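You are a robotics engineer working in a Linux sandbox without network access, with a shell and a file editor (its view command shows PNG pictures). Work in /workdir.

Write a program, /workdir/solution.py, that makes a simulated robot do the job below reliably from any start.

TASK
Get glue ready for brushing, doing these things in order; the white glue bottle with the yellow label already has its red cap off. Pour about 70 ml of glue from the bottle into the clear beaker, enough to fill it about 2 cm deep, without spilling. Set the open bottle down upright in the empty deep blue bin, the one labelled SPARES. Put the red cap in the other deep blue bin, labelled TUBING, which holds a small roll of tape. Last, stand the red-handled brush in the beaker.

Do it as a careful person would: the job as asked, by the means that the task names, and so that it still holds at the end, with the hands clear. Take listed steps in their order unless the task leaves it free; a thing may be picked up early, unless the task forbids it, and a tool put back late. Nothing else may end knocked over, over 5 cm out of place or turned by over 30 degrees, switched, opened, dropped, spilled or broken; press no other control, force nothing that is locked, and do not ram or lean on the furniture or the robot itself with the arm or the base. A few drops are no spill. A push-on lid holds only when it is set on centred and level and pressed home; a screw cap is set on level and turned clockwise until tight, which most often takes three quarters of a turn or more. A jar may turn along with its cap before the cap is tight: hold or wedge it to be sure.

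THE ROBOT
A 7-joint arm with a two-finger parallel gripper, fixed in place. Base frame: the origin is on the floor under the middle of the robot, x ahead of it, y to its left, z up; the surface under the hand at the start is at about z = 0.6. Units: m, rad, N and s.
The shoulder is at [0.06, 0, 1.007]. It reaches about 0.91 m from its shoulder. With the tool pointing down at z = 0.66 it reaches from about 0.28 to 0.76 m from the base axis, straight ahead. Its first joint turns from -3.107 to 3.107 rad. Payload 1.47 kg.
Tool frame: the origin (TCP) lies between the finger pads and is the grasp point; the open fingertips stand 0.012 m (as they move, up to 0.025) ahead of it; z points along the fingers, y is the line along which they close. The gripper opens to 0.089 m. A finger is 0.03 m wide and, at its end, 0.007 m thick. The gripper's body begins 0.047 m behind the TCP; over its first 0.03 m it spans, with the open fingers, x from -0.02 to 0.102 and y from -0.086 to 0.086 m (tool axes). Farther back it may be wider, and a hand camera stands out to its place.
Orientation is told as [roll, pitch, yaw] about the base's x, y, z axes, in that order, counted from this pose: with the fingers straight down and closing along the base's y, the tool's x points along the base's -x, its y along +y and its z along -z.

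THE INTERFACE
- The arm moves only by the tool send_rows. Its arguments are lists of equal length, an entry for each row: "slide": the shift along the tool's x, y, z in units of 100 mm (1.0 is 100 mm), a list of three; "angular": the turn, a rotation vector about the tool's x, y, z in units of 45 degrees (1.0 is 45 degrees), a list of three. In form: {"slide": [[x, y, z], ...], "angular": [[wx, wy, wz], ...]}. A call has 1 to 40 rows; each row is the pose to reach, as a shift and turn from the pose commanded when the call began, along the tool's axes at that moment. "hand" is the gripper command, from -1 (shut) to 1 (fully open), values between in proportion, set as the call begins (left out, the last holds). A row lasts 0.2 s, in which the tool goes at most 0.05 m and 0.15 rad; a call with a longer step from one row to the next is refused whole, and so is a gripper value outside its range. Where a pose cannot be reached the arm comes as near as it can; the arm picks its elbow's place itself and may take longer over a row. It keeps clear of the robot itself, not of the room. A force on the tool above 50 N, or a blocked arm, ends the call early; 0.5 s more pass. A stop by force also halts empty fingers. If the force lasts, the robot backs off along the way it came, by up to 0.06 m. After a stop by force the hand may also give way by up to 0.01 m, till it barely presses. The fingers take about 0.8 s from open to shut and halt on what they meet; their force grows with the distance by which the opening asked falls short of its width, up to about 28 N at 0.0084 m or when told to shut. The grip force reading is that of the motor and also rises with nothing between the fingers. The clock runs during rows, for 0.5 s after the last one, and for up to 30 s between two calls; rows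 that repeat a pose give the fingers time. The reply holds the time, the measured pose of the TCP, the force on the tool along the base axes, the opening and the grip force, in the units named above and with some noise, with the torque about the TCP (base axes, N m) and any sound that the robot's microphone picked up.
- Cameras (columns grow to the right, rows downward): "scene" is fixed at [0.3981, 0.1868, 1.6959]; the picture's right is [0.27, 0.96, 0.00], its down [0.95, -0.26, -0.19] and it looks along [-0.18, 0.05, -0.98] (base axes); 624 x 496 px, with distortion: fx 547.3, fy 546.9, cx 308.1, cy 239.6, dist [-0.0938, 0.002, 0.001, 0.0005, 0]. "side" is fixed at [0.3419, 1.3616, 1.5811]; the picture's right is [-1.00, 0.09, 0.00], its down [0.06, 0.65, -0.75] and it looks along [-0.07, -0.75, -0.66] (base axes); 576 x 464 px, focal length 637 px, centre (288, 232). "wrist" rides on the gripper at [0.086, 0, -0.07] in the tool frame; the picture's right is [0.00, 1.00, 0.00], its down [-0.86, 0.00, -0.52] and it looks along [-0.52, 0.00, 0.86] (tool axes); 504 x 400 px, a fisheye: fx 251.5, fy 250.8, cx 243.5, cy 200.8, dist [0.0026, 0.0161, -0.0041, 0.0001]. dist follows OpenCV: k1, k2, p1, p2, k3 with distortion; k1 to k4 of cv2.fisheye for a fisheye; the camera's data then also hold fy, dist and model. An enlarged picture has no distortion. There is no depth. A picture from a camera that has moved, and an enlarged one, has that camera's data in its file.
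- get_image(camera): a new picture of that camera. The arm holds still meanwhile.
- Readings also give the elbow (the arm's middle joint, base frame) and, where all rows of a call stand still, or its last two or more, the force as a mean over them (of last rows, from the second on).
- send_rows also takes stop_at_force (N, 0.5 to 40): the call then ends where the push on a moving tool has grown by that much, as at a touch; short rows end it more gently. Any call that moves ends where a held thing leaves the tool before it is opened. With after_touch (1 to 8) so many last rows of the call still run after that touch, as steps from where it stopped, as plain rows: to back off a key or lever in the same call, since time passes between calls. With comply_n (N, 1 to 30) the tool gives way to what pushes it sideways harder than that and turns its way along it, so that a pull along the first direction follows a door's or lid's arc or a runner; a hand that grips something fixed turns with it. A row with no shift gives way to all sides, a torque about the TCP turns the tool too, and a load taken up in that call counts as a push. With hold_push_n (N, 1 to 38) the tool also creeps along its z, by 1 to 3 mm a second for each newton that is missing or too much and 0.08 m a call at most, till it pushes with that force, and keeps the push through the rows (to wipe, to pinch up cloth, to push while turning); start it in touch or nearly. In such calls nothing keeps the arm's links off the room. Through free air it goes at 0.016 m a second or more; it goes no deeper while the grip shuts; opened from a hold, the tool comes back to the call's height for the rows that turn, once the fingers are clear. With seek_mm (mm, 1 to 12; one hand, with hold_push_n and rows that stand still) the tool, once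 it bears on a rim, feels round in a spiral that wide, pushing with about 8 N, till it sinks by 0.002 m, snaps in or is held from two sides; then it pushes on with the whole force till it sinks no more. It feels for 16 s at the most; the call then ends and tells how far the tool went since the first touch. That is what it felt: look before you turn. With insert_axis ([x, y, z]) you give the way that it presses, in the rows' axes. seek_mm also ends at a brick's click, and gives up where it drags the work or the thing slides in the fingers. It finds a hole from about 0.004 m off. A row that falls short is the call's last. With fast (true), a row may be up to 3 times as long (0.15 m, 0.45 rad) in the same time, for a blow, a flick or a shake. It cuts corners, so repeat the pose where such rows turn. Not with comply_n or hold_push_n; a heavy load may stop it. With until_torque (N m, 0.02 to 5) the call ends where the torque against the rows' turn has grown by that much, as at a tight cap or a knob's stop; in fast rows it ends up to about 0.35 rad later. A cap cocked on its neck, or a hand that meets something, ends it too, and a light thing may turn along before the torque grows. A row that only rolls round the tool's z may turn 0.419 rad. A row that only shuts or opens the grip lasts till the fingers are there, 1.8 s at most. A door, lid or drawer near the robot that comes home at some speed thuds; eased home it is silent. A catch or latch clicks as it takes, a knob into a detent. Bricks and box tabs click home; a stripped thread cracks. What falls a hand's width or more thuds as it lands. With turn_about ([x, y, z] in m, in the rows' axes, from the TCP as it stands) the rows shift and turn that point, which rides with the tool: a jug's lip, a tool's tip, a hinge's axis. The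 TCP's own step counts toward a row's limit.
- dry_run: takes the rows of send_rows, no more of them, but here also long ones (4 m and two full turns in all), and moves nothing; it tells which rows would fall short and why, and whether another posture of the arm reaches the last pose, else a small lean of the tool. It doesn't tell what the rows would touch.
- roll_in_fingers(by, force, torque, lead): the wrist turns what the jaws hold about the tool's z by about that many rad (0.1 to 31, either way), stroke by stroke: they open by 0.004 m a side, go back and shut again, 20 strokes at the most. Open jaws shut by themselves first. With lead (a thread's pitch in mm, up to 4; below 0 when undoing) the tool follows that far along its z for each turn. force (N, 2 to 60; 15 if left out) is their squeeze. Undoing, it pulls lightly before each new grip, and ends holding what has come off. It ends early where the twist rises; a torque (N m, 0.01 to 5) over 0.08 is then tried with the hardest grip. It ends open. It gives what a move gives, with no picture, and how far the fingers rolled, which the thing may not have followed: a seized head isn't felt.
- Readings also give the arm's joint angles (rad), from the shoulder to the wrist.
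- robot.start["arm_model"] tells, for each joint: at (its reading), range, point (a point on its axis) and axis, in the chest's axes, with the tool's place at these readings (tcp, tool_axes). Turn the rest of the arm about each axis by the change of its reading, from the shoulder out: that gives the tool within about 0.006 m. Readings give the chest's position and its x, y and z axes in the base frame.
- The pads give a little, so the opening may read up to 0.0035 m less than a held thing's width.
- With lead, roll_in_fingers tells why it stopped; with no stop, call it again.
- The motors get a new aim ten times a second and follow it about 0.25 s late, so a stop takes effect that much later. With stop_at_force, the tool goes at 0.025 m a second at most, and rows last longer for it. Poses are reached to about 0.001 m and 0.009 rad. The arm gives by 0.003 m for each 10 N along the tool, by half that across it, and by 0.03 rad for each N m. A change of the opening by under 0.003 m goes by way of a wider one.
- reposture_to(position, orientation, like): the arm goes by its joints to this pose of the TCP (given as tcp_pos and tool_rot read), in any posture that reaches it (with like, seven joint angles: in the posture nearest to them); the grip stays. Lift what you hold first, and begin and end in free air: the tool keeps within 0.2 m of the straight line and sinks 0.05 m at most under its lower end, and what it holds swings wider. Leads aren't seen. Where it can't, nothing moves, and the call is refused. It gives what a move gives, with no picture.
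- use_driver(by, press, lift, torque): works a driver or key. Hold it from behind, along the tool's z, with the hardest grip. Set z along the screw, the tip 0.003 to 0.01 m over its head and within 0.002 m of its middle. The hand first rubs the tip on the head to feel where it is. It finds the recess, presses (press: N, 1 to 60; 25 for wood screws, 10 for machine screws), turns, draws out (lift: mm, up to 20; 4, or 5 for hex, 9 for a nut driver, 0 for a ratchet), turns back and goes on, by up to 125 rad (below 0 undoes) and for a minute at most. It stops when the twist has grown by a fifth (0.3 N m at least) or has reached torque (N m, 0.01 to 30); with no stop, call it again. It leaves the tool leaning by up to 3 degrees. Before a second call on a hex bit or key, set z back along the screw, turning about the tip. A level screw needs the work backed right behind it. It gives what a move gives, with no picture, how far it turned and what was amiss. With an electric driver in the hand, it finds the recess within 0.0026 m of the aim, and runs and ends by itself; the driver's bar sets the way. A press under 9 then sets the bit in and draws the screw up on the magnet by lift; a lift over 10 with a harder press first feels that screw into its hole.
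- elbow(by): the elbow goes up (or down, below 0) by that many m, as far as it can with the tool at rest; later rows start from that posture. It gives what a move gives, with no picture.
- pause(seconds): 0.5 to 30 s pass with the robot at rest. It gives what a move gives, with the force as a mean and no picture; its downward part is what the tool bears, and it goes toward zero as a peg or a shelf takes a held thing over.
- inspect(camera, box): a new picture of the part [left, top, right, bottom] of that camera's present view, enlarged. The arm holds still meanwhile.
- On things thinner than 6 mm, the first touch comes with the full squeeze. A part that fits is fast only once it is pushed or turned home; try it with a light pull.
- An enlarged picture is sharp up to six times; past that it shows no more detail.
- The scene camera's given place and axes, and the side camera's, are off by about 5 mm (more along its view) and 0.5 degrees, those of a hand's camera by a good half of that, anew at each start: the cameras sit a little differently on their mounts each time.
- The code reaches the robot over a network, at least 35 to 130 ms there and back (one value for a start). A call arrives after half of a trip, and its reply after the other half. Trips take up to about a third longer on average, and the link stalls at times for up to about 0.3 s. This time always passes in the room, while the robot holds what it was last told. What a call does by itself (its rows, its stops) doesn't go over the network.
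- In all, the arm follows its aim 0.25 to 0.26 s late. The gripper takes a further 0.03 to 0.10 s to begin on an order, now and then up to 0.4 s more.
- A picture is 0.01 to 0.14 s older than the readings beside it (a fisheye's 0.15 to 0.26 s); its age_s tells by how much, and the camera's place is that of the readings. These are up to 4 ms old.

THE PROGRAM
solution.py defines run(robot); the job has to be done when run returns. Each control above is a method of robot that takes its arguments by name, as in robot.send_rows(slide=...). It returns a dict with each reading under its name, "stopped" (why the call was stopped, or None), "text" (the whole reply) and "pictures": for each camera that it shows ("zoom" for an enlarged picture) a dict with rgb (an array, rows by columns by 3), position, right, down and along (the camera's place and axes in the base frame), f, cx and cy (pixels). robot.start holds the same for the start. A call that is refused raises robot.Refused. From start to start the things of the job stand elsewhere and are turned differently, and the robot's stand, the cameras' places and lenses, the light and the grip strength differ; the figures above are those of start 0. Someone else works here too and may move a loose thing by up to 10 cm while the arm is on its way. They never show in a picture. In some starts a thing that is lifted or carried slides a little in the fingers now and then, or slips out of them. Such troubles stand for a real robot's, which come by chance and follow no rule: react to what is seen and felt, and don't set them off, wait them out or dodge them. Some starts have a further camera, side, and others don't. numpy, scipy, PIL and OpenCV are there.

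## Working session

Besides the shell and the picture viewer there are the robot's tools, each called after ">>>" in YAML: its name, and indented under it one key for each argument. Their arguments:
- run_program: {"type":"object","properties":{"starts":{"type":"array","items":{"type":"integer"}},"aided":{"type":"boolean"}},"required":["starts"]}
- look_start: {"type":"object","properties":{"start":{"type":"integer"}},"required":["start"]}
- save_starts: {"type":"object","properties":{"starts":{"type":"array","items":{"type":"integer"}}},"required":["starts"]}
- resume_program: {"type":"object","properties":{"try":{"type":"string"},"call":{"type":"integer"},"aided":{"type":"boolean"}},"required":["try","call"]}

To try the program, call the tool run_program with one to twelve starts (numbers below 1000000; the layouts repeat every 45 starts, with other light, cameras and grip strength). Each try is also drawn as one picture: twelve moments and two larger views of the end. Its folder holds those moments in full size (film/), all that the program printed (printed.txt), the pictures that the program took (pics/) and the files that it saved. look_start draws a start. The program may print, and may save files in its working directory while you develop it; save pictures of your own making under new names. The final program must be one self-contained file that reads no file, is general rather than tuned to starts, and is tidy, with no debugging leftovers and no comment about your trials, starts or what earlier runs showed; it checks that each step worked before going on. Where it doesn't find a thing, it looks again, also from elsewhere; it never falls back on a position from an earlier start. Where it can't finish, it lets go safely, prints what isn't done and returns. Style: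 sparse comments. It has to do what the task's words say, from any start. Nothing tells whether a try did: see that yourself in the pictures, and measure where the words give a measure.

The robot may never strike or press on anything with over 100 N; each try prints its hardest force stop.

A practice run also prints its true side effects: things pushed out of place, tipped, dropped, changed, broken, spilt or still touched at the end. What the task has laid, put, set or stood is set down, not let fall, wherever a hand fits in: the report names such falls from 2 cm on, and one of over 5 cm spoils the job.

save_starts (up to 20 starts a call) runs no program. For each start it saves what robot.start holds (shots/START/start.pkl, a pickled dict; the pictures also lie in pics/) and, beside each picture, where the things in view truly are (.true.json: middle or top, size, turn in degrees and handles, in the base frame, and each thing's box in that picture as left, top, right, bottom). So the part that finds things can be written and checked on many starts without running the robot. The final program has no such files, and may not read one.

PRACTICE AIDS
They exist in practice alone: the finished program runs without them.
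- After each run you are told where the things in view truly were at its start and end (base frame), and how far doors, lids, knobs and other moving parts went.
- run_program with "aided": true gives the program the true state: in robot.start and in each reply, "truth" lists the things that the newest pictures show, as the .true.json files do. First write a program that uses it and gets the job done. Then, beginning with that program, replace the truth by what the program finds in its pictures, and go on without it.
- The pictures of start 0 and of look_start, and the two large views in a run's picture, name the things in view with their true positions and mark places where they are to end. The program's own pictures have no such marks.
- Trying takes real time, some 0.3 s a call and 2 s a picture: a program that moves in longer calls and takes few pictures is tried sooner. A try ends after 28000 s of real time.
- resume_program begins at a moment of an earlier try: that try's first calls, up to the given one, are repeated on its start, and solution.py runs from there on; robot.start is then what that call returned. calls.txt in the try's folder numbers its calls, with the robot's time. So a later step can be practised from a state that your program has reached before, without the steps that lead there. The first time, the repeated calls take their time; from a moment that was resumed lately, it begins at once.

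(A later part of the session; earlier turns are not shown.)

```bash
cd /workdir; sed -n 55,155p src/p2_see.py; cat src/p3_plan.py
```

```text
        """Blanks what lies behind convex solids, each given by its corner points."""
        mask = np.zeros(self.size[::-1], np.uint8)
        for corners in solids:
            ahead = corners[(corners - self.position) @ self.axes[2] > 0.005]
            if len(ahead) > 2:
                pixels = np.clip(self.project(ahead), -5000, 5000).round().astype(np.int32)
                cv2.fillConvexPoly(mask, cv2.convexHull(pixels), 1)
        self._blank(cv2.dilate(mask, np.ones((9, 9), np.uint8)) > 0)

    def project(self, points):
        local = (points - self.position) @ self.axes.T
        depth = local[..., 2]
        off_axis = np.hypot(local[..., 0], local[..., 1]) + 1e-9
        if self.fisheye:
            angle = np.arctan2(off_axis, depth)
            radius = angle * np.polyval([*self.dist[::-1], 1.0], angle * angle)
        else:
            radius = off_axis / np.maximum(depth, 1e-3)
            if self.dist is not None:
                radius = radius * np.polyval([self.dist[1], self.dist[0], 1.0], np.minimum(radius * radius, 1.5))
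        return local[..., :2] * (radius / off_axis)[..., None] * self.focal + self.centre

    def sample(self, layer, points):
        return self._read(layer, self.project(points))

    def _read(self, layer, pixels):
        count = pixels.size // 2
        rows = np.resize(pixels.astype(np.float32), (count // 1024 + 1, 1024, 2))
        values = cv2.remap(self.layers[layer], rows, None, cv2.INTER_LINEAR, borderValue=np.nan)
        return values.ravel()[:count].reshape(pixels.shape[:-1])

    def follows(self, curves):
        """How well the picture's edges follow each piece of the curves, from -1 to 1."""
        pixels = self.project(curves)
        middles, steps = (pixels[..., 1:, :] + pixels[..., :-1, :]) / 2, np.diff(pixels, axis=-2)
        dx, dy = steps[..., 0], steps[..., 1]
        return ((self._read("edge_cos", middles) * (dx * dx - dy * dy) + self._read("edge_sin", middles) * 2 * dx * dy)
                / (dx * dx + dy * dy + 1e-9))

    def facing(self, places):
        away = self.position[:2] - places[:, :2]
        return np.column_stack([places[:, :2], np.arctan2(away[:, 1], away[:, 0]), places[:, 3:]])

    def share(self, points):
        return np.isfinite(self.sample("grey", points)).mean(-1)

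    def pixel_size(self, point):
        return np.linalg.norm(point - self.position) / self.focal[0]


def at(places, points):
    """Points of a thing's own frame at each of the places: x, y, yaw and, if given, height over the table."""
    x, y, yaw, *lift = places.T[..., None]
    cos, sin = np.cos(yaw), np.sin(yaw)
    return np.stack([x + cos * points[:, 0] - sin * points[:, 1], y + sin * points[:, 0] + cos * points[:, 1],
                     TABLE_Z + points[:, 2] + sum(lift, 0 * x)], -1)


def seen_mean(values, least=0.6):
    """Mean over the visible probes; it fades where fewer than the share `least` are visible."""
    visible = np.isfinite(values).sum(-1)
    return np.nansum(values, -1) / np.maximum(visible, least * values.shape[-1])


def line_contrast(view, layer, points, across):
    """How much brighter lines are than their two sides, and half the difference between the sides."""
    middle, left, right = (view.sample(layer, points + side * across) for side in (0, -1, 1))
    return middle - (left + right) / 2, np.abs(left - right) / 2


def arc(radius, z, count, half_angle=np.pi, middle=0.0):
    """A polygon whose sides touch the circle."""
    return radius / np.cos(half_angle / count) * heading(middle + np.linspace(-half_angle, half_angle, count + 1)) + UP * z


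def second(pair):
    return pair[1]


def climb(score, place, steps, rounds=4):
    """Best place near the given one, on ever finer grids."""
    offsets = grid(*[step * np.arange(-2, 3) if step else [0.0] for step in np.append(steps, [0])[:len(place)]])
    for shrink in 0.5 ** np.arange(rounds):
        places = place + shrink * offsets
        scores = score(places)
        place = places[scores >= scores.max() - 1e-3].mean(0)
    return place, float(scores.max())


def find(score, places, steps, count=1, rough=None):
    """The best place and its score, refined from the most promising of the places."""
    starts = best_of(rough or score, places, count, 0.006) if len(places) else []
    return max((climb(score, start, steps, 3) for start in starts), key=second, default=(None, 0.0))


def best_of(score, places, count=1, apart=0.03):
    """The highest scoring places that lie apart from each other."""
    scores = np.concatenate([score(part) for part in np.array_split(places, len(places) // 4000 + 1)])
    found = []
    while len(found) < count and np.isfinite(scores).any():
        found.append(places[np.nanargmax(scores)])

def prism(place, x0, x1, y0, y1, top, radius=0.0):
    """An upright block with rounded corners, given in the frame of a place."""
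    middle = carry(standing(place), np.array([[(x0 + x1) / 2, (y0 + y1) / 2, 0.0]]))[0]
    return (*middle[:2], np.cos(place[2]), np.sin(place[2]), (x1 - x0) / 2, (y1 - y0) / 2, radius, top)


def post(place, radius, top):
    return prism((place[0], place[1], 0.0), 0, 0, 0, 0, top, radius)


def prisms_of(name, place):
    if name in BINS:
        x, y, top = BIN_L / 2, BIN_W / 2, TABLE_Z + BIN_H
        return [prism(place, -x, x, y - BIN_WALL, y, top), prism(place, -x, x, -y, BIN_WALL - y, top),
                prism(place, -x, 2 * BIN_WALL - x, -y, y, top),
                prism(place, x - BIN_WALL, x, -y, y, TABLE_Z + BIN_FRONT_H)]
    if name == "brush":
        return [prism(place, -BRUSH_TIP, BRUSH_TIP, -0.019, 0.019, TABLE_Z + BRUSH_H)]
    if name == "tray":
        return [prism(place, -TRAY_L / 2, TRAY_L / 2, -TRAY_W / 2, TRAY_W / 2, TABLE_Z + TRAY_H, 0.008)]
    sizes = {"bottle": [(BOTTLE_R, 0.112), (NECK_R, BOTTLE_H)], "beaker": [(BEAKER_R, BEAKER_H)],
             "cap": [(CAP_R, CAP_H)], "tape": [(TAPE_R, TAPE_H)]}
    return [post(place, radius, TABLE_Z + height) for radius, height in sizes[name]]


def distances(prisms, centres, radii):
    """Least signed distance from each set of spheres to each prism."""
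    def signed(a, b):
        return np.sqrt(np.maximum(a, 0) ** 2 + np.maximum(b, 0) ** 2) + np.minimum(np.maximum(a, b), 0)

    x, y, z = np.ascontiguousarray(np.moveaxis(centres, -1, 0), np.float32)
    radii = np.asarray(radii, np.float32)
    least = []
    for x0, y0, cos, sin, half_x, half_y, radius, top in np.array(prisms, np.float32):
        dx, dy = x - x0, y - y0
        beside = signed(np.abs(cos * dx + sin * dy) - half_x, np.abs(cos * dy - sin * dx) - half_y) - radius
        least.append((signed(beside, z - top) - radii).min(-1))
    return np.stack(least, -1)


def hovering(poses, body):
    """The poses lifted until the body is well over everything on the table."""
    lowest = (carry(poses, body[:, :3])[..., 2] - body[:, 3]).min(-1)
    lifted = poses.copy()
    lifted[..., 2, 3] += np.maximum(HOVER_Z - lowest, 0)
    return lifted


def descents(poses, body):
    return np.linspace(hovering(poses, body), poses, 5, axis=1)


class Planner:
    """Rates paths of the tool among the things on the table and finds routes above them."""

    def __init__(self, arm, table, places):
        self.arm, self.table = arm, table
        self.furniture = [prism(table, *box) for box in (BENCH, RACK, WALL)]
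        self.furniture += [prism((0, 0, 0), *STAND), post(POLE, 0.04, 3.0)]
        self.column = [post(arm.shoulder, 0.085, arm.shoulder[2] + 0.08)]
        self.things = [part for name, place in places.items() for part in prisms_of(name, place)]

    def _hand_gaps(self, obstacles, poses, body):
        bulk = hand_spheres(OPEN_GAP)[hand_spheres(OPEN_GAP)[:, 2] < -0.04]
        over_table = (carry(poses, bulk[:, :3])[..., 2] - bulk[:, 3]).min(-1) - TABLE_Z
        return np.column_stack([distances(obstacles + self.column, carry(poses, body[:, :3]), body[:, 3]), over_table])

    def _arm_gaps(self, obstacles, q, body):
        centres, radii = self.arm.links(q)
        over_table = (centres[..., 2] - radii).min(-1) - TABLE_Z
        hand = carry(self.arm.forward(q)[0], body[::7, :3])
        to_hand = np.linalg.norm(hand[:, :, None] - centres[:, None, :4], axis=-1) - radii[:4] - body[::7, 3:]
        return np.column_stack([distances(obstacles, centres, radii), over_table, to_hand.min((1, 2)),
                                distances(self.column, centres[:, 5:], radii[5:])])

    def rate(self, paths, body, penalty=0.0):
        """Safe ways along the paths, best first: cost, index of the path and posture at its start."""
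        obstacles = self.furniture + self.things
        wrists = paths[..., :3, 3] - 0.247 * paths[..., :3, 2] - self.arm.shoulder
        index = np.flatnonzero(np.linalg.norm(wrists, axis=-1).max(1) < 0.75)
        gaps = self._hand_gaps(obstacles, paths[index, -1], body)
        index = index[gaps.min(1) > 0.004]
        if not len(index):
            return []
        gaps = np.min([self._hand_gaps(obstacles, paths[index, k], body) for k in range(paths.shape[1])], 0)
        cost = np.full(len(paths), np.inf)
        cost[index] = np.where(gaps.min(1) > 0.004, np.exp(-gaps / 0.008).sum(1), np.inf)
        cost += penalty
        index = np.flatnonzero(np.isfinite(cost))
        if not len(index):
            return []
        first, which = self.arm.postures(paths[index, 0])
        index, q = index[which], first
        cost, strain = cost[index], np.zeros(len(index))
        for k in range(paths.shape[1] if len(index) else 0):
            before = q
            q, error = self.arm.solve(paths[index, k], q, 4)
            gaps, slack = self._arm_gaps(obstacles, q, body), self.arm.slack(q)
            here = 0.5 * np.exp(-gaps / 0.02).sum(1) + np.exp(-slack.clip(0) / 0.08) + np.abs(q - before).max(1) ** 2
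            strain = np.maximum(strain, np.where((error < 5e-4) & (slack > 0) & (gaps.min(1) > 0.005), here, np.inf))
        cost = cost + strain + 0.03 * np.abs(first[:, 2])
        return [(cost[k], index[k], first[k]) for k in np.argsort(cost) if np.isfinite(cost[k])]

    def route(self, start, ways, body, upright=None):
        """The best of the rated ways that can be got to, and the postures to pass on the way there.

        `upright` is an axis of the tool frame that has to stay up."""
        obstacles = self.furniture + [prism(self.table, 0, TABLE_SIZE[0], 0, TABLE_SIZE[1], CLUTTER_Z)]

        def gaps(q):
            tool = self.arm.forward(q)[0]
            tilt = np.arccos((tool[:, 2, :3] @ upright).clip(-1, 1)) if upright is not None else np.zeros(len(q))
            return np.column_stack([self._hand_gaps(obstacles, tool, body), self._arm_gaps(obstacles, q, body),
                                    CARRY_TILT - tilt])

        @lru_cache(maxsize=None)
        def free(a, b):
            along = gaps(segment(nodes[a], nodes[b], 0.07))
            return (along > np.minimum(along[[0, -1]].min(0) - 0.003, 0.02)).all()

        goals = []
        for way in ways[:600]:
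            if len(goals) < 30 and all(np.abs(way[2] - other[2]).max() > 0.3 for other in goals):
                goals.append(way)
        if not goals:
            return None, []
        costs, indices, postures = map(np.array, zip(*goals))
        vias = self._vias(self.arm.forward([start, start, start, *postures[:3]])[0])
        nodes = np.vstack([start, postures, vias[gaps(vias).min(1) > 0.025]])
        length = np.linalg.norm(nodes[:, None] - nodes, axis=-1)
        weight = 0.03 + 0.025 * length + 0.004 * length ** 2
        for _ in range(400):
            total, parent = dijkstra(weight, indices=0, return_predecessors=True)
            chain = [1 + int(np.argmin(total[1:len(costs) + 1] + costs))]
            if not np.isfinite(total[chain[0]]):
                break
            while chain[0]:
                chain.insert(0, parent[chain[0]])
            blocked = next((edge for edge in zip(chain, chain[1:]) if not free(*edge)), None)
            if blocked is None:
                return indices[chain[-1] - 1], nodes[chain[1:]]
            weight[blocked] = np.inf
        return None, []

    def _vias(self, ends, count=70):
        random = np.random.default_rng(0)
        poses = ends[random.integers(len(ends), size=count)]
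        poses[:, :3, :3] = turn_z(random.normal(0, 1.2, count)) @ poses[:, :3, :3]
        spots = random.uniform((0.15, 0.1, 0.25), (0.42, 0.4, 0.42), (count, 3))
        poses[:, :3, 3] = carry(standing(self.table), spots)
        return self.arm.postures(poses)[0]


def bottle_grasp(lean):
    """The tool in the bottle's frame, with the camera on the side of its x and the palm clear of the mouth."""
    return frame((-0.008, 0, np.interp(lean, [0.3, 0.55], [0.092, 0.085])), tool_axes(0.0, lean, camera_ahead=True))


def low_grasp(x, axes, gap):
    """The tool with its fingertips just off the table, centred on a point of a flat thing."""
    tips = grid([-0.015, 0.015], [-gap / 2 - 0.006, gap / 2 + 0.006], [fingertip_z(gap)]) @ axes.T
    contact = (tips[tips[:, 2] < tips[:, 2].min() + 0.012].mean(0) + tips.mean(0)) / 2
    return frame((x - contact[0], -contact[1], 0.002 - tips[:, 2].min()), axes)


def brush_grasps():
    """Grasps that suit standing the brush up, others that only serve to bring it nearer, and their awkwardness."""
    direct = [low_grasp(-0.058, tool_axes(0.0, lean), 0.022) for lean in np.radians([8, 16, 24, 32])]
    options = grid([-0.058, 0.027], [0, np.pi], np.radians([0, -15, 15, -30, 30]), np.radians([0, 15, 30, 45]))
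    awkward = [low_grasp(x, tool_axes(side + skew, lean, True), 2 * brush_half_width(x)) for x, side, skew, lean in options]
    return np.array(direct), np.array(awkward), 0.8 * np.abs(options[:, 2]) + 0.2 * options[:, 3] + 0.1 * (options[:, 0] > 0)


def by_the_handle(grasp):
    """Whether the brush is held at its handle's end, with the camera behind it and the bristles in its view."""
    return grasp[0, 0] < 0 and grasp[0, 3] < 0 and grasp[0, 2] > 0.1


def bin_spots(place, reach_x, reach_y):
    spots = grid(np.linspace(-reach_x, reach_x, 7), np.linspace(-reach_y, reach_y, 7))
    return standing(place, BIN_FLOOR_Z) @ np.concatenate([all_round(spot, 0.0) for spot in spots])


# Where the bottle points, how it is rolled about its axis, and how much higher than needed it is held.
POUR_STANCES = grid(np.radians(np.arange(0, 360, 15)), np.radians([0, -35, 35, -70, 70]), [0.0, 0.02, 0.045, 0.075])


def pouring(beaker, stances, tilt):
    """The bottle with its lip over the beaker's middle and its side clear of the rim."""
    azimuth, roll, extra_height = np.atleast_2d(stances).T
    axes = turn_z(azimuth) @ turn([0, 1, 0], tilt)
    height = TABLE_Z + BEAKER_H + (0.034 + 0.033 * np.cos(tilt)) / np.sin(tilt) + extra_height
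    lip = [beaker[0], beaker[1], 0] + np.outer(height, UP) - 0.003 * heading(azimuth)
    return frame(lip - axes @ [NECK_R - 0.002, 0, BOTTLE_H], axes @ turn_z(roll))


def pour_paths(beaker, grasp, body):
    paths = np.stack([pouring(beaker, POUR_STANCES, tilt) for tilt in np.radians([40, 52, 64, 76, 88, LAST_TILT])], 1) @ grasp
    return np.concatenate([hovering(paths[:, :1], body), paths], 1)


def pour_penalties(grasp):
    """A low pour without roll is best, and one in which the hand camera keeps the rim in view."""
    cameras = pouring((0, 0), POUR_STANCES, np.radians(72)) @ grasp @ CAMERA
    x, y, z = np.moveaxis(carry(np.linalg.inv(cameras), circle(BEAKER_R, TABLE_Z + BEAKER_H, 12)), -1, 0)
    scale = np.arctan2(np.hypot(x, y), z) / np.hypot(x, y)
    unseen = ((np.abs(x * scale) > 0.93) | (np.abs(y * scale) > 0.76)).mean(1)
    return 0.15 * np.abs(POUR_STANCES[:, 1]) + 6 * POUR_STANCES[:, 2] + 0.7 * unseen


def dipped(beaker):
    return np.concatenate([leaning(beaker, side * np.radians(14), -side * 0.009) for side in (-1, 1)])


def handy_spots(table):
    spots = grid(np.arange(0.12, 0.41, 0.055), np.arange(0.05, 0.34, 0.045), np.radians(np.arange(0, 360, 30)))
    tips = at(spots, np.array([[-BRUSH_TIP, 0, 0], [BRUSH_TIP, 0, 0]]))
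    return standing(table) @ np.array([standing(spot, 0.0) for spot in spots[tips[..., 1].min(1) > 0.025]])


def viewpoints(table, x, y, azimuth):
    """Poses from which the hand camera looks at a spot of the table from about the azimuth given."""
    spot = carry(standing(table), np.array([[x, y, 0.0]]))[0]
    poses = []
    for swing, lean in product([0.0, -0.4, 0.4, -0.8, 0.8], [0.0, -0.15]):
        axes = tool_axes(table[2] + azimuth + swing, lean)
        poses.append(frame(spot - axes @ carry(CAMERA, np.array([[0, -0.06, 0.42]]))[0], axes))
    return np.array(poses)[:, None]


def body_with(name, grasp, opening):
    shape = SHAPES[name]
    return np.vstack([hand_spheres(opening), spheres(carry(np.linalg.inv(grasp), shape[:, :3]), shape[:, 3])])
```

```bash
cd /workdir; cat src/p4_drive.py src/p5_scene.py
```

```text
class Driver:
    """The robot's controls in terms of poses, with its latest readings."""

    def __init__(self, robot):
        self.robot, self.arm = robot, Arm(robot.start)
        self._note(robot.start)

    def _note(self, reply):
        axes = Rotation.from_euler("xyz", reply["tool_rot"]).as_matrix() @ FINGERS_DOWN
        self.pose, self.q, self.gap = frame(reply["tcp_pos"], axes), np.array(reply["joint angles"]), reply["finger_gap"]
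        return reply

    def _call(self, control, **arguments):
        try:
            return self._note(control(**arguments))
        except self.robot.Refused as refusal:
            return self._note(self.robot.pause(seconds=0.5)) | {"stopped": str(refusal)}

    def move(self, *poses, step=0.025, spin=0.08, **options):
        """Goes straight through the poses; returns why it ended early, or None."""
        rows = [self.pose]
        for pose in poses:
            last = rows[-1]
            shift, twist = pose[:3, 3] - last[:3, 3], rotation_vector(pose[:3, :3] @ last[:3, :3].T)
            count = int(max(np.linalg.norm(shift) / step, np.linalg.norm(twist) / spin)) + 1
            rows += [frame(last[:3, 3] + share * shift, turn(twist, share) @ last[:3, :3])
                     for share in np.arange(1, count + 1) / count]
        rows = np.array(rows[1:] + rows[-1:])
        for part in np.array_split(rows, len(rows) // 40 + 1):
            relative = np.linalg.inv(self.pose) @ part
            reply = self._call(self.robot.send_rows, slide=(relative[:, :3, 3] / 0.1).tolist(),
                               angular=(rotation_vector(relative[:, :3, :3]) / (np.pi / 4)).tolist(), **options)
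            if reply["stopped"] or "out of reach" in reply["text"]:
                return reply["stopped"] or "out of reach"
        return None

    def reposture(self, postures):
        """Goes straight in joint space through the postures; returns why it ended early, or None."""
        legs = [np.linspace(a, b, int(np.abs(b - a).max() / 0.6) + 2)[1:] for a, b in zip([self.q, *postures], postures)]
        for q in np.vstack(legs):
            pose = self.arm.forward(q)[0][0]
            angles = Rotation.from_matrix(pose[:3, :3] @ FINGERS_DOWN).as_euler("xyz")
            reply = self._call(self.robot.reposture_to, position=pose[:3, 3].tolist(), orientation=angles.tolist(),
                               like=q.tolist())
            if reply["stopped"] or np.abs(self.q - q).max() > 0.15:
                return reply["stopped"] or "another posture was taken"
        return None

    def grip(self, gap):
        still = [[0.0, 0.0, 0.0]] * 3
        self._call(self.robot.send_rows, slide=still, angular=still, hand=float(np.clip(2 * gap / OPEN_GAP - 1, -1, 1)))

    def load(self, seconds, times=1):
        """The mean weight on the tool over one or more pauses."""
        return -np.mean([self._call(self.robot.pause, seconds=seconds)["mean force"][2] for _ in range(times)])

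    def picture(self, camera):
        return self.robot.get_image(camera=camera)["pictures"][camera]

# How a thing is told: the score that convinces anywhere, the score that confirms its known place,
# its telling points and the share of them that a picture must show, and what it might be taken for.
Sign = namedtuple("Sign", "finder convincing confirming points share lookalikes")
SIGNS = {"tubing": Sign(find_bin, 0.95, 0.8, BIN_TOPS, 0.3, ["spares"]),
         "spares": Sign(find_bin, 0.95, 0.8, BIN_TOPS, 0.3, ["tubing"]),
         "brush": Sign(find_brush, 0.9, 0.7, grid(np.linspace(-0.08, 0.03, 9), [-0.01, 0.01], [0.008]), 0.7, []),
         "cap": Sign(find_cap, 0.9, 0.5, circle(0.01, CAP_H / 2, 8), 0.9, ["brush"]),
         "bottle": Sign(find_bottle, 0.6, 0.33, np.vstack([circle(NECK_R, BOTTLE_H, 8), circle(BOTTLE_R, 0.1, 8)]), 0.7, []),
         "beaker": Sign(find_beaker, 0.55, 0.36, circle(BEAKER_R, BEAKER_H, 32), 0.11, BINS)}


def ball(centre, radius):
    return centre + radius * np.vstack([circle(1, 0, 8), circle(0.7, 0.7, 8), circle(0.7, -0.7, 8), UP, -UP])


def disc(centre, radius, step):
    steps = step * np.arange(-(radius // step), radius // step + 1)
    offsets = grid(steps, steps, [0.0])
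    return offsets[np.linalg.norm(offsets, axis=1) <= radius] + [centre[0], centre[1], 0]


def apart(place, other):
    return np.linalg.norm(place[:2] - other[:2])


def is_clear(view, places, points):
    """Whether a thing at each of the places would show whole, large enough and from well above."""
    points = at(places, points)
    sight = view.position - points.mean(1)
    distance = np.linalg.norm(sight, axis=1)
    return (view.share(points) > 0.85) & (sight[:, 2] > 0.42 * distance) & (distance < 0.0026 * view.focal[0])


def uncertainty(view, place, points):
    points = at(place[None], points)[0]
    sight = view.position - points.mean(0)
    return (0.002 + 0.012 * (sight @ sight) / max(sight[2], 0.01)) / max(view.share(points), 0.05)


class Scene:
    """What the cameras have shown: the table, the places of the things and how the hand holds one of them."""

    def __init__(self, driver, pictures):
        self.driver = driver
        self.casts = {camera: colour_cast(pictures[camera]) for camera in CAMERAS}
        self.table, self.tray_score = None, 0.0
        self.places, self.errors, self.sightings = {}, {}, Counter()
        self.shifts, self.missing, self.brush_stands = {}, set(), False
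        self.held = self.grasp = self.first_grasp = self.first_slide = self.slide = None
        self.grasp_known = False

    def is_sure(self, name):
        return self.sightings[name] >= 2 and self.errors[name] < 0.013

    def covered(self, name, spots):
        """Which of the spots lie within the outline of a bin or of the brush."""
        if name not in self.places:
            return np.zeros(len(spots), bool)
        half = (BIN_L / 2, BIN_W / 2) if name in BINS else (BRUSH_TIP + 0.01, 0.02)
        return (np.abs(carry(np.linalg.inv(standing(self.places[name])), spots[:, :3] * [1, 1, 0])[:, :2]) < half).all(1)

    def lies_in(self, name, bin_name):
        return name in self.places and self.covered(bin_name, self.places[name][None])[0]

    def floor(self, name):
        return BIN_FLOOR_Z if any(self.lies_in(name, bin_name) for bin_name in BINS if bin_name != name) else TABLE_Z

    def doubt(self, name):
        self.sightings[name], self.errors[name] = 0, 0.02

    def forget(self, name):
        self.doubt(name)
        return self.places.pop(name)

    def take(self, name):
        """The fingers have closed on the thing, which lines it up between them."""
        tool, floor = self.driver.pose, self.floor(name)
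        place, yaw = self.forget(name), np.arctan2(tool[1, 0], tool[0, 0])
        lay = place[2] if name == "brush" else yaw
        yaw += np.pi * (np.cos(yaw - lay) < 0)
        middle = tool[:3, 3] + (place[:2] - tool[:2, 3]) @ heading(lay)[:2] * heading(yaw)
        self.held, self.grasp_known, self.first_slide, self.slide = name, True, None, None
        self.grasp = self.first_grasp = np.linalg.inv(standing((*middle[:2], yaw), floor)) @ tool

    def let_go(self, set_down):
        pose, name = self.driver.pose @ np.linalg.inv(self.grasp), self.held
        self.held = None
        if set_down and pose[2, 2] > 0.9:
            self.places[name] = np.array([pose[0, 3], pose[1, 3], np.arctan2(pose[1, 0], pose[0, 0])])
            self.errors[name], self.sightings[name] = 0.012, 1

    def locate_table(self):
        shoulder = self.driver.arm.shoulder
        views = [self._view(camera, self.driver.picture(camera)) for camera in CAMERAS]
        for view in views:
            bins = [place for place, score in find_bins(view, partial(disc, shoulder, 0.9))[:2] if score > 0.6]
            table, score = find_table(views, shoulder, bins) if bins else (None, 0.0)
            if score > 0.5:
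                self.table = table
                return

    def look(self, camera, names=SIGNS):
        """Takes a picture; notes in `shifts` how far it shows things off their places and in `missing` those gone."""
        picture = self.driver.picture(camera)
        self.shifts, self.missing = {}, set()
        if camera == "wrist" and (self.held == "bottle" or self.held == "brush" and by_the_handle(self.first_grasp)):
            self._follow(self._view(camera, picture, hide_held=False))
        view = self._view(camera, picture)
        for name in names:
            # Only the hand camera tells a bin's front from its back.
            if name != self.held and (name not in BINS or camera == "wrist"):
                self._sight(view, name)
        if self.held != "brush" and "brush" not in self.places and "beaker" in self.places.keys() - self.missing:
            self.brush_stands |= shows_handle(view, self.places["beaker"])
        if camera == "scene":
            tray, score = find_tray(view, self._table_spots)
            if score > self.tray_score:
                self.places["tray"], self.tray_score = tray, score

    def _view(self, camera, picture, hide_held=True):
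        """The picture with the robot blanked."""
        view, driver = View(picture, self.casts[camera]), self.driver
        *parts, housing = [part.reshape(-1, 3) for part in hand_parts(round(max(driver.gap, 0.0), 3))]
        if self.held and hide_held:
            parts.append(carry(np.linalg.inv(self.grasp), SHAPES[self.held][:, :3]))
        if camera != "wrist":
            parts += [housing, np.vstack([ball(UP * z, 0.04) for z in (-0.15, -0.25)])]
            centres, radii = driver.arm.links(driver.q)
            view.hide(map(ball, centres[0], radii))
        view.hide(carry(driver.pose, part) for part in parts)
        return view

    def _follow(self, view):
        self.slide = find_slide(view, self.driver.pose, self.held, self.first_grasp, self.slide)
        if self.first_slide is None:
            self.first_slide = self.slide
        pose, shape = slid(self.first_grasp, self.slide - self.first_slide)[0], SHAPES[self.held][:, :3]
        self.shifts[self.held] = np.linalg.norm(carry(self.grasp @ pose, shape) - shape, axis=1).max()
        self.grasp = np.linalg.inv(pose)
        self.grasp_known &= (np.abs(self.slide - self.first_slide) < [0.012, 0.012, 0.012, 0.22]).all()

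    def _table_spots(self, step):
        return carry(standing(self.table, 0.0), grid(*[np.arange(0, size, step) for size in TABLE_SIZE], [0.0]))

    def _sight(self, view, name):
        sign, known = SIGNS[name], self.places.get(name)
        in_view = known is not None and view.share(at(known[None], sign.points))[0] > sign.share
        place, score = self._seek_near(view, name) if in_view else (None, 0.0)
        if score < sign.convincing:
            other, rival = self._seek_wide(view, name)
            if rival > max(sign.convincing, score + 0.1) and is_clear(view, other[None], sign.points)[0]:
                place, score = other, rival
        if score > sign.confirming and place is not None:
            self._note(view, name, place[:3])
        if score <= sign.confirming and in_view:
            self.missing.add(name)

    def _seek_near(self, view, name):
        sign, known = SIGNS[name], self.places[name]
        radius = min(self.errors[name] + uncertainty(view, known, sign.points), 0.02)
        if name in BINS and not is_clear(view, known[None], sign.points)[0]:
            return None, bin_score(view, known + disc((0, 0), 0.01, 0.002), 0.25).max()
        close = name in ("beaker", "bottle") and np.linalg.norm(at(known[None], sign.points)[0].mean(0) - view.position) < 0.13
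        lifts = self.floor(name) - TABLE_Z + (np.arange(-0.004, 0.005, 0.002) if close else np.zeros(1))

        def area(step):
            spots = disc(known, min(radius, 0.012), 0.002) if close else disc(known, radius, min(step, radius / 2))
            return np.column_stack([np.repeat(spots, len(lifts), 0), np.tile(lifts, len(spots))])

        return sign.finder(view, area)

    def _seek_wide(self, view, name):
        sign = SIGNS[name]
        core = sign.points[::4] * ([0.3, 0.3, 1] if name in ("brush", *BINS) else 1)

        def area(step):
            spots = disc(self.places[name], 0.13, step) if self.is_sure(name) else self._table_spots(step)
            for other in sign.lookalikes:
                spots = spots[~self.covered(other, spots)]
            return spots[is_clear(view, spots, core)]

        if name not in BINS or self.is_sure(name):
            return sign.finder(view, area)
        return find_named_bin(view, area, name) if name == "tubing" or "tubing" in self.places else (None, 0.0)

    def _note(self, view, name, place):
        """Keeps the more exact of the old place and the new one, unless the thing has plainly moved."""
        points, known = SIGNS[name].points, self.places.get(name)
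        error, shift = uncertainty(view, place, points), np.inf if known is None else apart(place, known)
        turned_round = name in BINS and known is not None and np.cos(place[2] - known[2]) < 0
        if turned_round and self.is_sure(name) and shift < 0.04:
            return
        if known is None or turned_round or shift > 1.3 * (error + self.errors[name]):
            self.sightings[name], self.errors[name] = 0, np.inf
        self.sightings[name] += bool(is_clear(view, place[None], points)[0])
        if error < 1.2 * self.errors[name]:
            self.places[name], self.errors[name], self.shifts[name] = place, error, shift
            tape, score = find_tape(view, place) if name == "tubing" else (None, 0.0)
            if score > 0.7:
                self.places["tape"] = tape
```

```bash
cd /workdir; cat src/p6_job.py; cat tmp/ed.py; cat tmp/h.py; cat exp/spy.py exp/resume.py
```

```text
class Job:
    def __init__(self, robot):
        self.driver = Driver(robot)
        self.scene = Scene(self.driver, robot.start["pictures"])
        self.places = self.scene.places
        self.false_alarms = Counter()
        self.full_weight, self.poured = None, 0.0

    def planner(self, without=None):
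        places = {name: place for name, place in self.places.items() if name != without}
        return Planner(self.driver.arm, self.scene.table, places)

    def body(self, opening=None):
        opening = opening or round(max(self.driver.gap, 0.0), 2)
        return body_with(self.scene.held, self.scene.grasp, opening) if self.scene.held else hand_spheres(opening)

    def check(self, stop=None):
        held = self.scene.held
        if held and self.driver.gap < 0.007:
            self.scene.let_go(set_down=False)
            raise Setback(f"the {held} slipped out of the fingers")
        if stop:
            raise Setback(f"the arm stopped: {stop}")

    def move(self, *poses, **options):
        self.check(self.driver.move(*poses, **options))

    def rise(self):
        above = hovering(self.driver.pose, self.body())
        if above[2, 3] > self.driver.pose[2, 3] + 0.015:
            self.move(above)

    def travel(self, paths, body, target=None, penalty=0.0):
        """Goes to the start of the best path that the arm can get to, and returns its index."""
        planner = self.planner(target if target in SHAPES or self.scene.held == "brush" else None)
        upright = self.scene.grasp[2, :3] if self.scene.held == "bottle" else None
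        ways = planner.rate(paths, body, penalty)
        for _ in range(4):
            index, postures = planner.route(self.driver.q, ways, body, upright)
            if index is None:
                break
            hitch = self.driver.reposture(postures)
            self.check()
            if not hitch:
                return index
            ways = [way for way in ways if np.abs(way[2] - postures[-1]).max() > 0.5]
        raise NoWay(f"there is no safe way to the {target or 'viewpoint'}")

    def survey(self):
        start = self.driver.pose
        self.scene.locate_table()
        for shift in (0, 0, 0.1), (0.1, 0, 0.1), (0, 0.1, 0.1), (-0.1, 0, 0.1), (0, -0.1, 0.1):
            if self.scene.table is None:
                self.driver.move(frame(shift) @ start, stop_at_force=8)
                self.scene.locate_table()
        if self.scene.table is None:
            raise Failure("cannot find the table with the bins")
        self.search(*SIGNS)

    def search(self, *names):
        """Looks from one viewpoint after another until there is no doubt about the things named."""
        scene = self.scene
        for viewpoint in [None, *VIEWPOINTS]:
            if all(scene.is_sure(name) or name == scene.held or name == "brush" and scene.brush_stands for name in names):
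                return
            self.rise()
            with suppress(NoWay):
                if viewpoint:
                    self.travel(viewpoints(scene.table, *viewpoint), self.body())
                scene.look("wrist")
                scene.look("scene")

    def find(self, *names):
        self.search(*names)
        for name in names:
            if name not in self.places and name != self.scene.held and not self.scene.brush_stands:
                raise Failure(f"cannot find the {name}")

    def unchanged(self, target, names=SIGNS):
        """Whether a new look shows the target, the held thing and their neighbours where they are taken to be."""
        scene = self.scene
        scene.look("wrist", names)
        if target in scene.missing and self.false_alarms[target] < 2:
            place = scene.forget(target)
            self.find(target)
            self.false_alarms[target] += target in self.places and apart(place, self.places[target]) < 0.02
            return False
        return all(shift < (0.008 if name in (target, scene.held) else 0.02) for name, shift in scene.shifts.items())

    def confirm(self, target, names=SIGNS):
        if not self.unchanged(target, names):
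            raise Setback(f"something has moved at the {target}")

    def reach(self, target, paths, opening, penalty=0.0):
        """Gets over the target on the best of paths(body), anew while looks show changes; returns the path's index."""
        for _ in range(5):
            body = self.body(opening)
            index = self.travel(paths(body), body, target, penalty)
            if self.unchanged(target):
                return index
            if target in SIGNS and target not in self.places:
                break
        raise Setback(f"things do not stay in place at the {target}")

    def descend_to(self, goal, height, **options):
        """Lines up over the goal, then goes down to so far above it."""
        above = self.driver.pose[2, 3] - goal[2, 3]
        return self.driver.move(raised(goal, above)) or self.driver.move(raised(goal, min(height, above)), **options)

    def pick(self, name, grasps, opening, penalties):
        def goals():
            place, floor = self.places[name], self.scene.floor(name)
            poses = standing(place, floor)[None] if name == "brush" else all_round(place, floor)
            return (poses[:, None] @ grasps).reshape(-1, 4, 4)

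        self.driver.grip(opening)
        index = self.reach(name, lambda body: descents(goals(), body), opening, np.resize(penalties, len(goals())))
        for height in 0.06, 0.0:
            self.check(self.descend_to(goals()[index], height, step=0.004, stop_at_force=6))
            self.confirm(name)
        self.driver.grip(0.0)
        if not GRIP_RANGES[name][0] < self.driver.gap < GRIP_RANGES[name][1]:
            self.driver.grip(opening)
            self.scene.forget(name)
            raise Setback(f"the fingers missed the {name}")
        self.scene.take(name)
        self.scene.look("wrist", [])
        self.rise()
        self.scene.look("wrist")

    def put(self, target, spots, opening, penalty=0.0):
        """Sets the held thing down at the best of spots() and lets go."""
        name = self.scene.held
        index = self.reach(target, lambda body: descents(spots() @ self.scene.grasp, body), opening, penalty)
        if target == "beaker":
            self.check(self.descend_to(spots()[index] @ self.scene.grasp, BEAKER_H + 0.015, stop_at_force=4))
            self.confirm(target)
        goal = spots()[index] @ self.scene.grasp
        touch = (self.descend_to(goal, 0.012, step=0.005, stop_at_force=4)
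                 or self.driver.move(raised(goal, -0.015), step=0.001, stop_at_force=3))
        self.check()
        if not touch or self.driver.pose[2, 3] > goal[2, 3] + 0.018:
            self.scene.doubt(target)
            self.scene.grasp_known = False
            raise Setback(f"the {name} did not come down where it should")
        if name == "bottle":
            self.confirm(name, [])
        self.driver.grip(opening)
        self.scene.let_go(set_down=True)
        self.rise()
        self.scene.look("wrist")

    def lay_down(self, penalty=0.0):
        self.put("table", partial(handy_spots, self.scene.table), 0.08 if self.scene.held == "bottle" else 0.06, penalty)

    def best_cost(self, paths, body, target=None, penalty=0.0):
        ways = self.planner(target).rate(paths, body, penalty)
        return ways[0][0] if ways else np.inf

    def put_cost(self, name, grasp, spots, opening, target):
        body = body_with(name, grasp, opening)
        return self.best_cost(descents(spots @ grasp, body), body, target)

    def bottle_spots(self):
        return bin_spots(self.places["spares"], 0.06, 0.03)

    def take_bottle(self):
        """Picks the bottle up, or grips it anew if it has slid far in the fingers."""
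        scene = self.scene
        if scene.held == "bottle":
            if scene.grasp_known:
                return
            self.lay_down()
        self.find("bottle")
        grasps, penalties = np.array([bottle_grasp(lean) for lean in np.radians([18, 25, 32])]), []
        for grasp in grasps:
            body = body_with("bottle", grasp, BOTTLE_RELEASE)
            pours = pour_paths(self.places["beaker"], grasp, body)
            penalties.append(min(self.best_cost(pours, body, "bottle", pour_penalties(grasp)), 10)
                             + min(self.put_cost("bottle", grasp, self.bottle_spots(), BOTTLE_RELEASE, "bottle"), 10))
        self.pick("bottle", grasps, 0.08, penalties)

    def weigh_poured(self, seconds, times=1):
        weight = self.driver.load(seconds, times)
        self.check()
        return (self.full_weight - weight) / NEWTON_PER_ML

    def pour(self):
        """Pours in rounds, each a little steeper, and weighs the bottle between them."""
        def tip_to(*tilts):
            self.move(*[pouring(self.places["beaker"], POUR_STANCES[index], np.radians(tilt))[0] @ scene.grasp
                        for tilt in tilts], step=0.015, spin=0.04)

        scene = self.scene
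        self.find("beaker", "spares")
        self.take_bottle()
        if self.full_weight is None:
            weight = self.driver.load(30, 2)
            self.check()
            self.full_weight = weight
        index = self.reach("beaker", lambda body: pour_paths(self.places["beaker"], scene.grasp, body), 2 * BOTTLE_R,
                           pour_penalties(scene.grasp))
        steepest, pitch = FIRST_TILT, scene.first_slide[3]
        while not self.has_poured():
            for tilts in (40, 52, 60), (67, 74):
                tip_to(*tilts)
                self.confirm("beaker", ["beaker"])
            # A turn of the bottle in the fingers is only seen to within a few degrees.
            steepest, pitch = steepest - min(np.degrees(abs(scene.slide[3] - pitch)), 3), scene.slide[3]
            try:
                for tilt in steepest - np.array([7, 3.5, 0, 0, 0]):
                    tip_to(tilt)
                    if self.weigh_poured(3) > POUR_ML + 20:
                        break
            finally:
                if scene.held:
                    tip_to(80, 70, 60, 50, 40)
            self.poured = self.weigh_poured(30, 2)
            if steepest >= LAST_TILT and not self.has_poured():
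                raise Failure(f"the bottle gave only {self.poured:.0f} ml")
            steepest = min(steepest + (POUR_ML - self.poured) / ML_PER_DEGREE, LAST_TILT)
        print(f"Poured {self.poured:.0f} ml by weight.")

    def has_poured(self):
        return self.poured > POUR_ML - 5

    def stow_bottle(self):
        self.find("beaker", "spares")
        self.take_bottle()
        self.put("spares", self.bottle_spots, BOTTLE_RELEASE)

    def stow_cap(self):
        def spots():
            return bin_spots(self.places["tubing"], 0.075, 0.036)

        self.find("tubing", "cap")
        if self.scene.held != "cap":
            leans = np.radians([0, 15, 30])
            grasps = np.array([low_grasp(0.0, tool_axes(0.0, lean, True), 2 * CAP_R) for lean in leans])
            penalties = [self.put_cost("cap", grasp, spots(), CAP_RELEASE, "cap") for grasp in grasps]
            self.pick("cap", grasps, 0.05, penalties + 0.3 * leans)
        self.put("tubing", spots, CAP_RELEASE)

    def is_in(self, name, bin_name):
        self.find(name, bin_name)
        return self.scene.lies_in(name, bin_name)

    def stand_brush(self):
        """Dips the brush, or first lays it where it can be gripped for that."""
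        def dips():
            return dipped(self.places["beaker"])

        def dip_cost(grasp):
            return self.put_cost("brush", grasp, dips(), BRUSH_RELEASE, "beaker")

        scene = self.scene
        self.find("beaker", "brush")
        if scene.brush_stands:
            return
        direct, awkward, awkwardness = brush_grasps()
        costs = np.array([dip_cost(grasp) for grasp in direct]) + 0.3 * np.abs(direct[:, 0, 2] - 0.4)
        if not np.isfinite(costs).any():
            raise NoWay("the brush cannot be brought into the beaker")
        if scene.held != "brush":
            self.pick("brush", np.concatenate([direct, awkward]), 0.06, np.append(costs, costs.min() + 1 + awkwardness))
        if by_the_handle(scene.first_grasp) and scene.grasp_known and np.isfinite(dip_cost(scene.grasp)):
            self.put("beaker", dips, BRUSH_RELEASE)
            self.driver.move(raised(self.driver.pose, 0.08))
            return
        spots, hand = handy_spots(scene.table), hand_spheres(0.06)
        later = np.full(len(spots), 5.0)
        paths = descents((spots[:, None] @ direct).reshape(-1, 4, 4), hand)
        for cost, index, _ in self.planner().rate(paths, hand, np.tile(costs, len(spots)))[::-1]:
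            later[index // len(direct)] = cost
        self.lay_down(later)

    def brush_stands(self):
        self.find("brush")
        return self.scene.brush_stands

    def attempt(self, act, worked):
        """Acts until it has worked."""
        reason = "the attempts had no effect"
        for _ in range(ATTEMPTS):
            try:
                self.rise()
                act()
                if worked():
                    return
            except Setback as setback:
                reason = setback
                print(f"Trying again: {reason}.")
        if not worked():
            raise Failure(reason)

    def do(self):
        steps = [("pouring the glue", self.pour, self.has_poured),
                 ("setting the bottle in the SPARES bin", self.stow_bottle, partial(self.is_in, "bottle", "spares")),
                 ("putting the cap in the TUBING bin", self.stow_cap, partial(self.is_in, "cap", "tubing")),
                 ("standing the brush in the beaker", self.stand_brush, self.brush_stands)]
        try:
            self.survey()
            while steps:
                self.attempt(*steps[0][1:])
                del steps[0]
            print("All four steps are done.")
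        except Failure as failure:
            print(f"Stopped: {failure}. Not done: {', '.join(step[0] for step in steps)}.")
            with suppress(Failure):
                if self.scene.held:
                    self.attempt(self.lay_down, lambda: not self.scene.held)
                self.rise()


def run(robot):
    Job(robot).do()
C='/workdir/src/p1_core.py';S='/workdir/src/p2_see.py';P='/workdir/src/p3_plan.py';D='/workdir/src/p4_drive.py';W='/workdir/src/p5_scene.py';J='/workdir/src/p6_job.py'
def sub(f,a,b,c=1):
    s=open(f).read();assert a in s,(f,a);open(f,'w').write(s.replace(a,b,c))
def cut(f,a,b,new):
    s=open(f).read();i=s.index(a);j=s.index(b,i) if b else len(s);open(f,'w').write(s[:i]+new+s[j:])
import sys,time,pickle,glob,types,os,warnings
exec(''.join(open('/workdir/src/'+f).read() for f in ['p1_core.py','p2_see.py','p3_plan.py','p4_drive.py','p5_scene.py']))
np.set_printoptions(precision=1,suppress=True,linewidth=200)
NAMES=dict(bottle='glue bottle',beaker='lab beaker',cap='glue bottle cap',brush='glue brush')
def runs(pat): return [os.path.basename(os.path.dirname(p)) for p in sorted(glob.glob('/workdir/runs/%s*/log.pkl'%pat))]
RUNS=runs('00[78]')
def load(run):
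    L=pickle.load(open(f'/workdir/runs/{run}/log.pkl','rb'));S=[l for l in L if l['kind']=='start'][0];K=[l for l in L if l['kind']=='look']
    arm=Arm(S['start'])
    for k in K:
        k['picture']['rgb']=cv2.imdecode(k['picture']['rgb'],1)
        k['driver']=types.SimpleNamespace(pose=k['pose'],q=k['q'],gap=k['gap'],arm=arm,picture=lambda c,k=k:k['picture'])
        k['true']={n:t for n,m in NAMES.items() for t in k.get('truth') or [] if t['name']==m}
    casts={k['camera']:colour_cast(k['picture']) for k in K[:2]}
    return S,K,casts,0
def view_of(k,casts,shift=0,hide=True):
    s=Scene.__new__(Scene);s.driver,s.casts,s.held,s.grasp=k['driver'],casts,k['held'],k['grasp']
    return s._view(k['camera'],k['picture'],hide)


import pickle, time
LOG = []
NAMES = dict(bottle='glue bottle', beaker='lab beaker', cap='glue bottle cap', brush='glue brush')
_look, _locate = Scene.look, Scene.locate_table


def look(s, camera, names=SIGNS):
    _look(s, camera, names)
    k = next(l for l in LOG[::-1] if l['kind'] == 'look'); n = sum(l['kind'] == 'look' for l in LOG) - 1
    k.update(held=s.held, grasp=s.grasp, places=dict(s.places), shifts=dict(s.shifts), missing=set(s.missing), slide=s.slide, names=list(names),
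             pose=s.driver.pose, q=s.driver.q, gap=s.driver.gap, errors=dict(s.errors), sightings=dict(s.sightings), stands=s.brush_stands)


def locate(s):
    _locate(s)
    LOG.append(dict(kind='start', start={k: v for k, v in s.driver.robot.start.items() if k != 'pictures'}, table=s.table))
    for k in LOG:
        if k['kind'] == 'look':
            k.update(held=None, grasp=None, places={}, shifts={}, missing=set(), slide=None, names=[], pose=s.driver.pose, q=s.driver.q, gap=s.driver.gap)


Scene.look, Scene.locate_table = look, locate


class Spy:
    def __init__(s, robot): s.r = robot; s.start = robot.start; s.Refused = robot.Refused
    def __getattr__(s, name):
        def call(**k):
            try: o = getattr(s.r, name)(**k)
            except s.Refused as e:
                print('REFUSED', name, str(e)[:80]); raise
            if (o.get('stopped') and 'as was asked' not in o['stopped']) or 'out of reach' in o['text'] or 'sound' in o:
                print('  ', name, o.get('time'), o.get('stopped'), o.get('force'), o.get('sound'))
            LOG.append(dict(kind='call', real=time.time(), name=name, args=k, reply={a: b for a, b in o.items() if a not in ('pictures', 'truth')}))
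            if name == 'get_image':
                p = dict(o['pictures'][k['camera']]); p['rgb'] = cv2.imencode('.png', p['rgb'])[1]
                LOG.append(dict(kind='look', camera=k['camera'], picture=p, truth=o.get('truth')))
            return o
        return call


def run(robot):
    try: Job(Spy(robot)).do()
    finally: pickle.dump(LOG, open('log.pkl', 'wb'))


import pickle, types
def resumed(robot, run, call):
    L = pickle.load(open(f'/workdir/runs/{run}/log.pkl', 'rb')); n = 0; K = []
    S = [l for l in L if l['kind'] == 'start'][0]
    for l in L:
        n += l['kind'] == 'call'
        if n > call: break
        if l['kind'] == 'look': K.append(l)
    pics = {k['camera']: dict(k['picture'], rgb=cv2.imdecode(k['picture']['rgb'], 1)) for k in K[:2]}
    class R:
        start = {**S['start'], **{k: v for k, v in robot.start.items() if k in ('tcp_pos', 'tool_rot', 'joint angles', 'finger_gap')}, 'pictures': pics}
        def __getattr__(s, name): return getattr(robot, name)
    job = Job(R()); s = job.scene; k = K[-1]
    s.table = S['table']; s.places.update(k['places']); s.errors.update(k['errors']); s.sightings.update(k['sightings'])
    return job
```

```bash
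cd /workdir; ls runs; cat tmp/t20.py; timeout 500 python3 tmp/t20.py 0 2>&1 | tail -70; cat tmp/fake.py
```

```text
004_start0
005_start24
006_start3
007_start0
007_start24
008_start11
008_start13
008_start18
008_start2
008_start21
008_start26
008_start3
008_start30
008_start35
008_start42
008_start7
008_start9
009_start13
009_start21
009_start7
010_start13
010_start21
010_start26
010_start3
011_start1
011_start10
011_start12
011_start14
011_start15
011_start16
011_start17
011_start19
011_start4
011_start5
011_start6
011_start8
012_start8
013_start8
014_start8
015_start8
016_start5
017_start8
018_start8
import pickle,glob,os,numpy as np,sys
NAMES=dict(bottle='glue bottle',beaker='lab beaker',cap='glue bottle cap',brush='glue brush')
for p in sorted(glob.glob('runs/%s*/log.pkl'%sys.argv[1])):
    L=pickle.load(open(p,'rb'));last=None;t=0;o=[];h0=None
    if not isinstance(L[0],dict): continue
    for l in L:
        if l['kind']=='call':
            t=l['reply'].get('time',t)
            if h0 and l['reply'].get('finger_gap',1)<.007: o.append('LOST %s t%.0f'%(h0,t));h0=None
        if l['kind']!='look' or 'pose' not in l: continue
        h=h0=l['held']
        if not h: last=None;continue
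        x=[x for x in l.get('truth') or [] if x['name']==NAMES[h]]
        if not x: continue
        c=(np.linalg.inv(l['pose'])@[*x[0]['centre'],1])[:3]
        if last is not None and np.linalg.norm(c-last)>.003: o.append('%s t%.0f %s'%(h,t,((c-last)*1000).round().astype(int)))
        last=c
    print(p[5:-8],*o[:9],sep=' | ')
007_start0
007_start24
008_start11 | brush t295 [ 3 -1  8]
008_start13 | cap t281 [ 0 -1 20] | LOST cap t282
008_start18
008_start2
008_start21
008_start26
008_start3 | bottle t67 [ 3 -1  8]
008_start30
008_start35
008_start42
008_start7
008_start9
009_start13
009_start21 | brush t51 [ 0  0 -7] | LOST brush t122
009_start7
010_start13 | brush t528 [ 0 -2  3]
010_start21 | LOST bottle t54 | LOST brush t536
010_start26 | brush t460 [-8  1  8] | brush t490 [ 5 -1 -6] | brush t546 [ 17   0 -13]
010_start3 | bottle t164 [-2  1  5] | brush t618 [-5  0 -3] | brush t623 [-5 -1 -3]
011_start1
011_start10
011_start12
011_start14
011_start15
011_start16
011_start17 | brush t500 [1 0 4]
011_start19 | bottle t320 [3 0 1] | bottle t1183 [-1  0  6] | LOST brush t1874 | brush t1921 [ 5 -3  7]
011_start4 | bottle t388 [-2  0  3] | LOST cap t440 | LOST brush t522 | LOST brush t544 | LOST brush t618 | brush t650 [5 0 9]
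011_start5 | LOST bottle t66 | brush t552 [ 3 -1  2]
011_start6
011_start8 | LOST bottle t165
import sys,time,pickle,json;sys.path.insert(0,'tmp')
from lay import truth
exec(''.join(open('src/'+f).read() for f in ['p1_core.py','p2_see.py','p3_plan.py','p4_drive.py','p5_scene.py','p6_job.py']))
np.set_printoptions(precision=2,suppress=True,linewidth=200)
TABLES={**pickle.load(open('tmp/tables0.pkl','rb')),**pickle.load(open('tmp/tables30.pkl','rb'))}
def true_places(T):
    P={}
    for n,k in dict(bottle='glue bottle',beaker='lab beaker',cap='glue bottle cap',brush='glue brush').items():
        P[n]=np.array([*T[k]['centre'][:2],np.radians(T[k]['yaw'])])
    a=np.radians(T['glue bottle cap']['yaw']+180)
    b=sorted(T['tops'].values(),key=lambda t:np.dot(t['top'][:2],[np.cos(a),np.sin(a)]))
    for n,t in zip(('tubing','spares'),b): P[n]=np.array([*t['top'][:2],np.radians(t['yaw']-90)])
    P['tape']=P['tubing']+0.06*heading(P['tubing'][2])
    return P
WIDTHS=dict(bottle=.052,cap=.027,brush=.021)
class Fake:
    class Refused(Exception): pass
    def __init__(s,start):
        s.start=start;s.arm=Arm(start);s.q=np.array(start['joint angles']);s.gap=OPEN_GAP;s.n=0;s.w=1.66;s.job=None
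    def out(s,stopped=None,text=''):
        s.n+=1;p=s.arm.forward(s.q)[0][0]
        return {'tcp_pos':p[:3,3],'tool_rot':Rotation.from_matrix(p[:3,:3]@FINGERS_DOWN).as_euler('xyz'),'joint angles':s.q.copy(),'finger_gap':s.gap,'stopped':stopped,'text':text,'mean force':[0,0,-s.w]}
    def send_rows(s,slide,angular,hand=None,stop_at_force=None):
        p=s.arm.forward(s.q)[0][0];sc=s.job.scene
        if hand is not None:
            s.gap=(hand+1)*OPEN_GAP/2
            if hand==-1: s.gap=1.0*WIDTHS[min(WIDTHS,key=lambda n:np.hypot(*(sc.places[n][:2]-p[:2,3])))]
        for a,b in zip(slide,angular):
            t=p@frame(np.array(a)*0.1,turn(np.array(b),np.pi/4))
            q,e=s.arm.solve(t,s.q,5);s.q=q[0]
            if e[0]>1e-3 or s.arm.slack(s.q)<-0.08: return s.out(None,'out of reach')
            if sc.held:
                o=t@np.linalg.inv(sc.grasp)
                if stop_at_force and carry(o,SHAPES[sc.held][:,:3])[:,2].min()<0.601: return s.out('force')
                if sc.held=='bottle': s.w=min(s.w,1.66-0.065*(np.degrees(np.arccos(min(1,o[2,2])))-81))
        return s.out()
    def reposture_to(s,position,orientation,like): s.q=np.array(like);return s.out()
    def pause(s,seconds): return s.out()
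_Scene=Scene
class Scene(_Scene):
    def __init__(s,driver,pictures):
        super().__init__(driver,pictures);s.places.update(PL);s.table=TAB
    def locate_table(s): pass
    def look(s,cam,names=0):
        if s.held: s.slide=s.first_slide=np.zeros(4)
        s.brush_stands=s.held!='brush' and 'brush' not in s.places
    def is_sure(s,n):
        s.count=getattr(s,'count',0)+1;return n in s.places and s.count>2
    def take(s,n):
        super().take(n);z=s.grasp[:3,2];LOG.append('%s L%.0f'%(n,np.degrees(np.arctan2(z[0],-z[2]))))
_travel=Job.travel
def travel(s,paths,body,target=None,penalty=0.0):
    i=_travel(s,paths,body,target,penalty);pl=s.planner(target if target in WIDTHS or s.scene.held=="brush" else None);q=s.driver.q;m=[9,9,9]
    for p in paths[i]:
        q=s.driver.arm.solve(p,q,5)[0];ob=pl.furniture+pl.things
        m=np.minimum(m,[pl._hand_gaps(ob,p[None],body).min(),pl._arm_gaps(ob,q,body).min(),pl.arm.slack(q)[0]/10])
    LOG.append('%s(%d,%d,%.2f)'%(str(target)[:4],m[0]*1000,m[1]*1000,m[2]*10));return i
Job.travel=travel
_route=Planner.route
def route(s,*a):
    r=_route(s,*a)
    if len(r[1])!=1: LOG.append('[%s]'%len(r[1]))
    return r
Planner.route=route
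import builtins
def print(*a,**k):
    LOG.append('!%s!'%a[0])
if __name__=='__main__':
  for i in eval(sys.argv[1]):
    st,T=truth(i);PL=true_places(T);PL['tray']=pickle.load(open('tmp/trays.pkl','rb'))[i%45];TAB=TABLES[i];LOG=[];t0=time.time()
    r=Fake(st);r.job=Job(r)
    try: r.job.do()
    except Failure as e: LOG.append('FAIL %s'%e)
    builtins.print(i,' '.join(LOG),'n%d t%.0f'%(r.n,time.time()-t0),flush=True)
```

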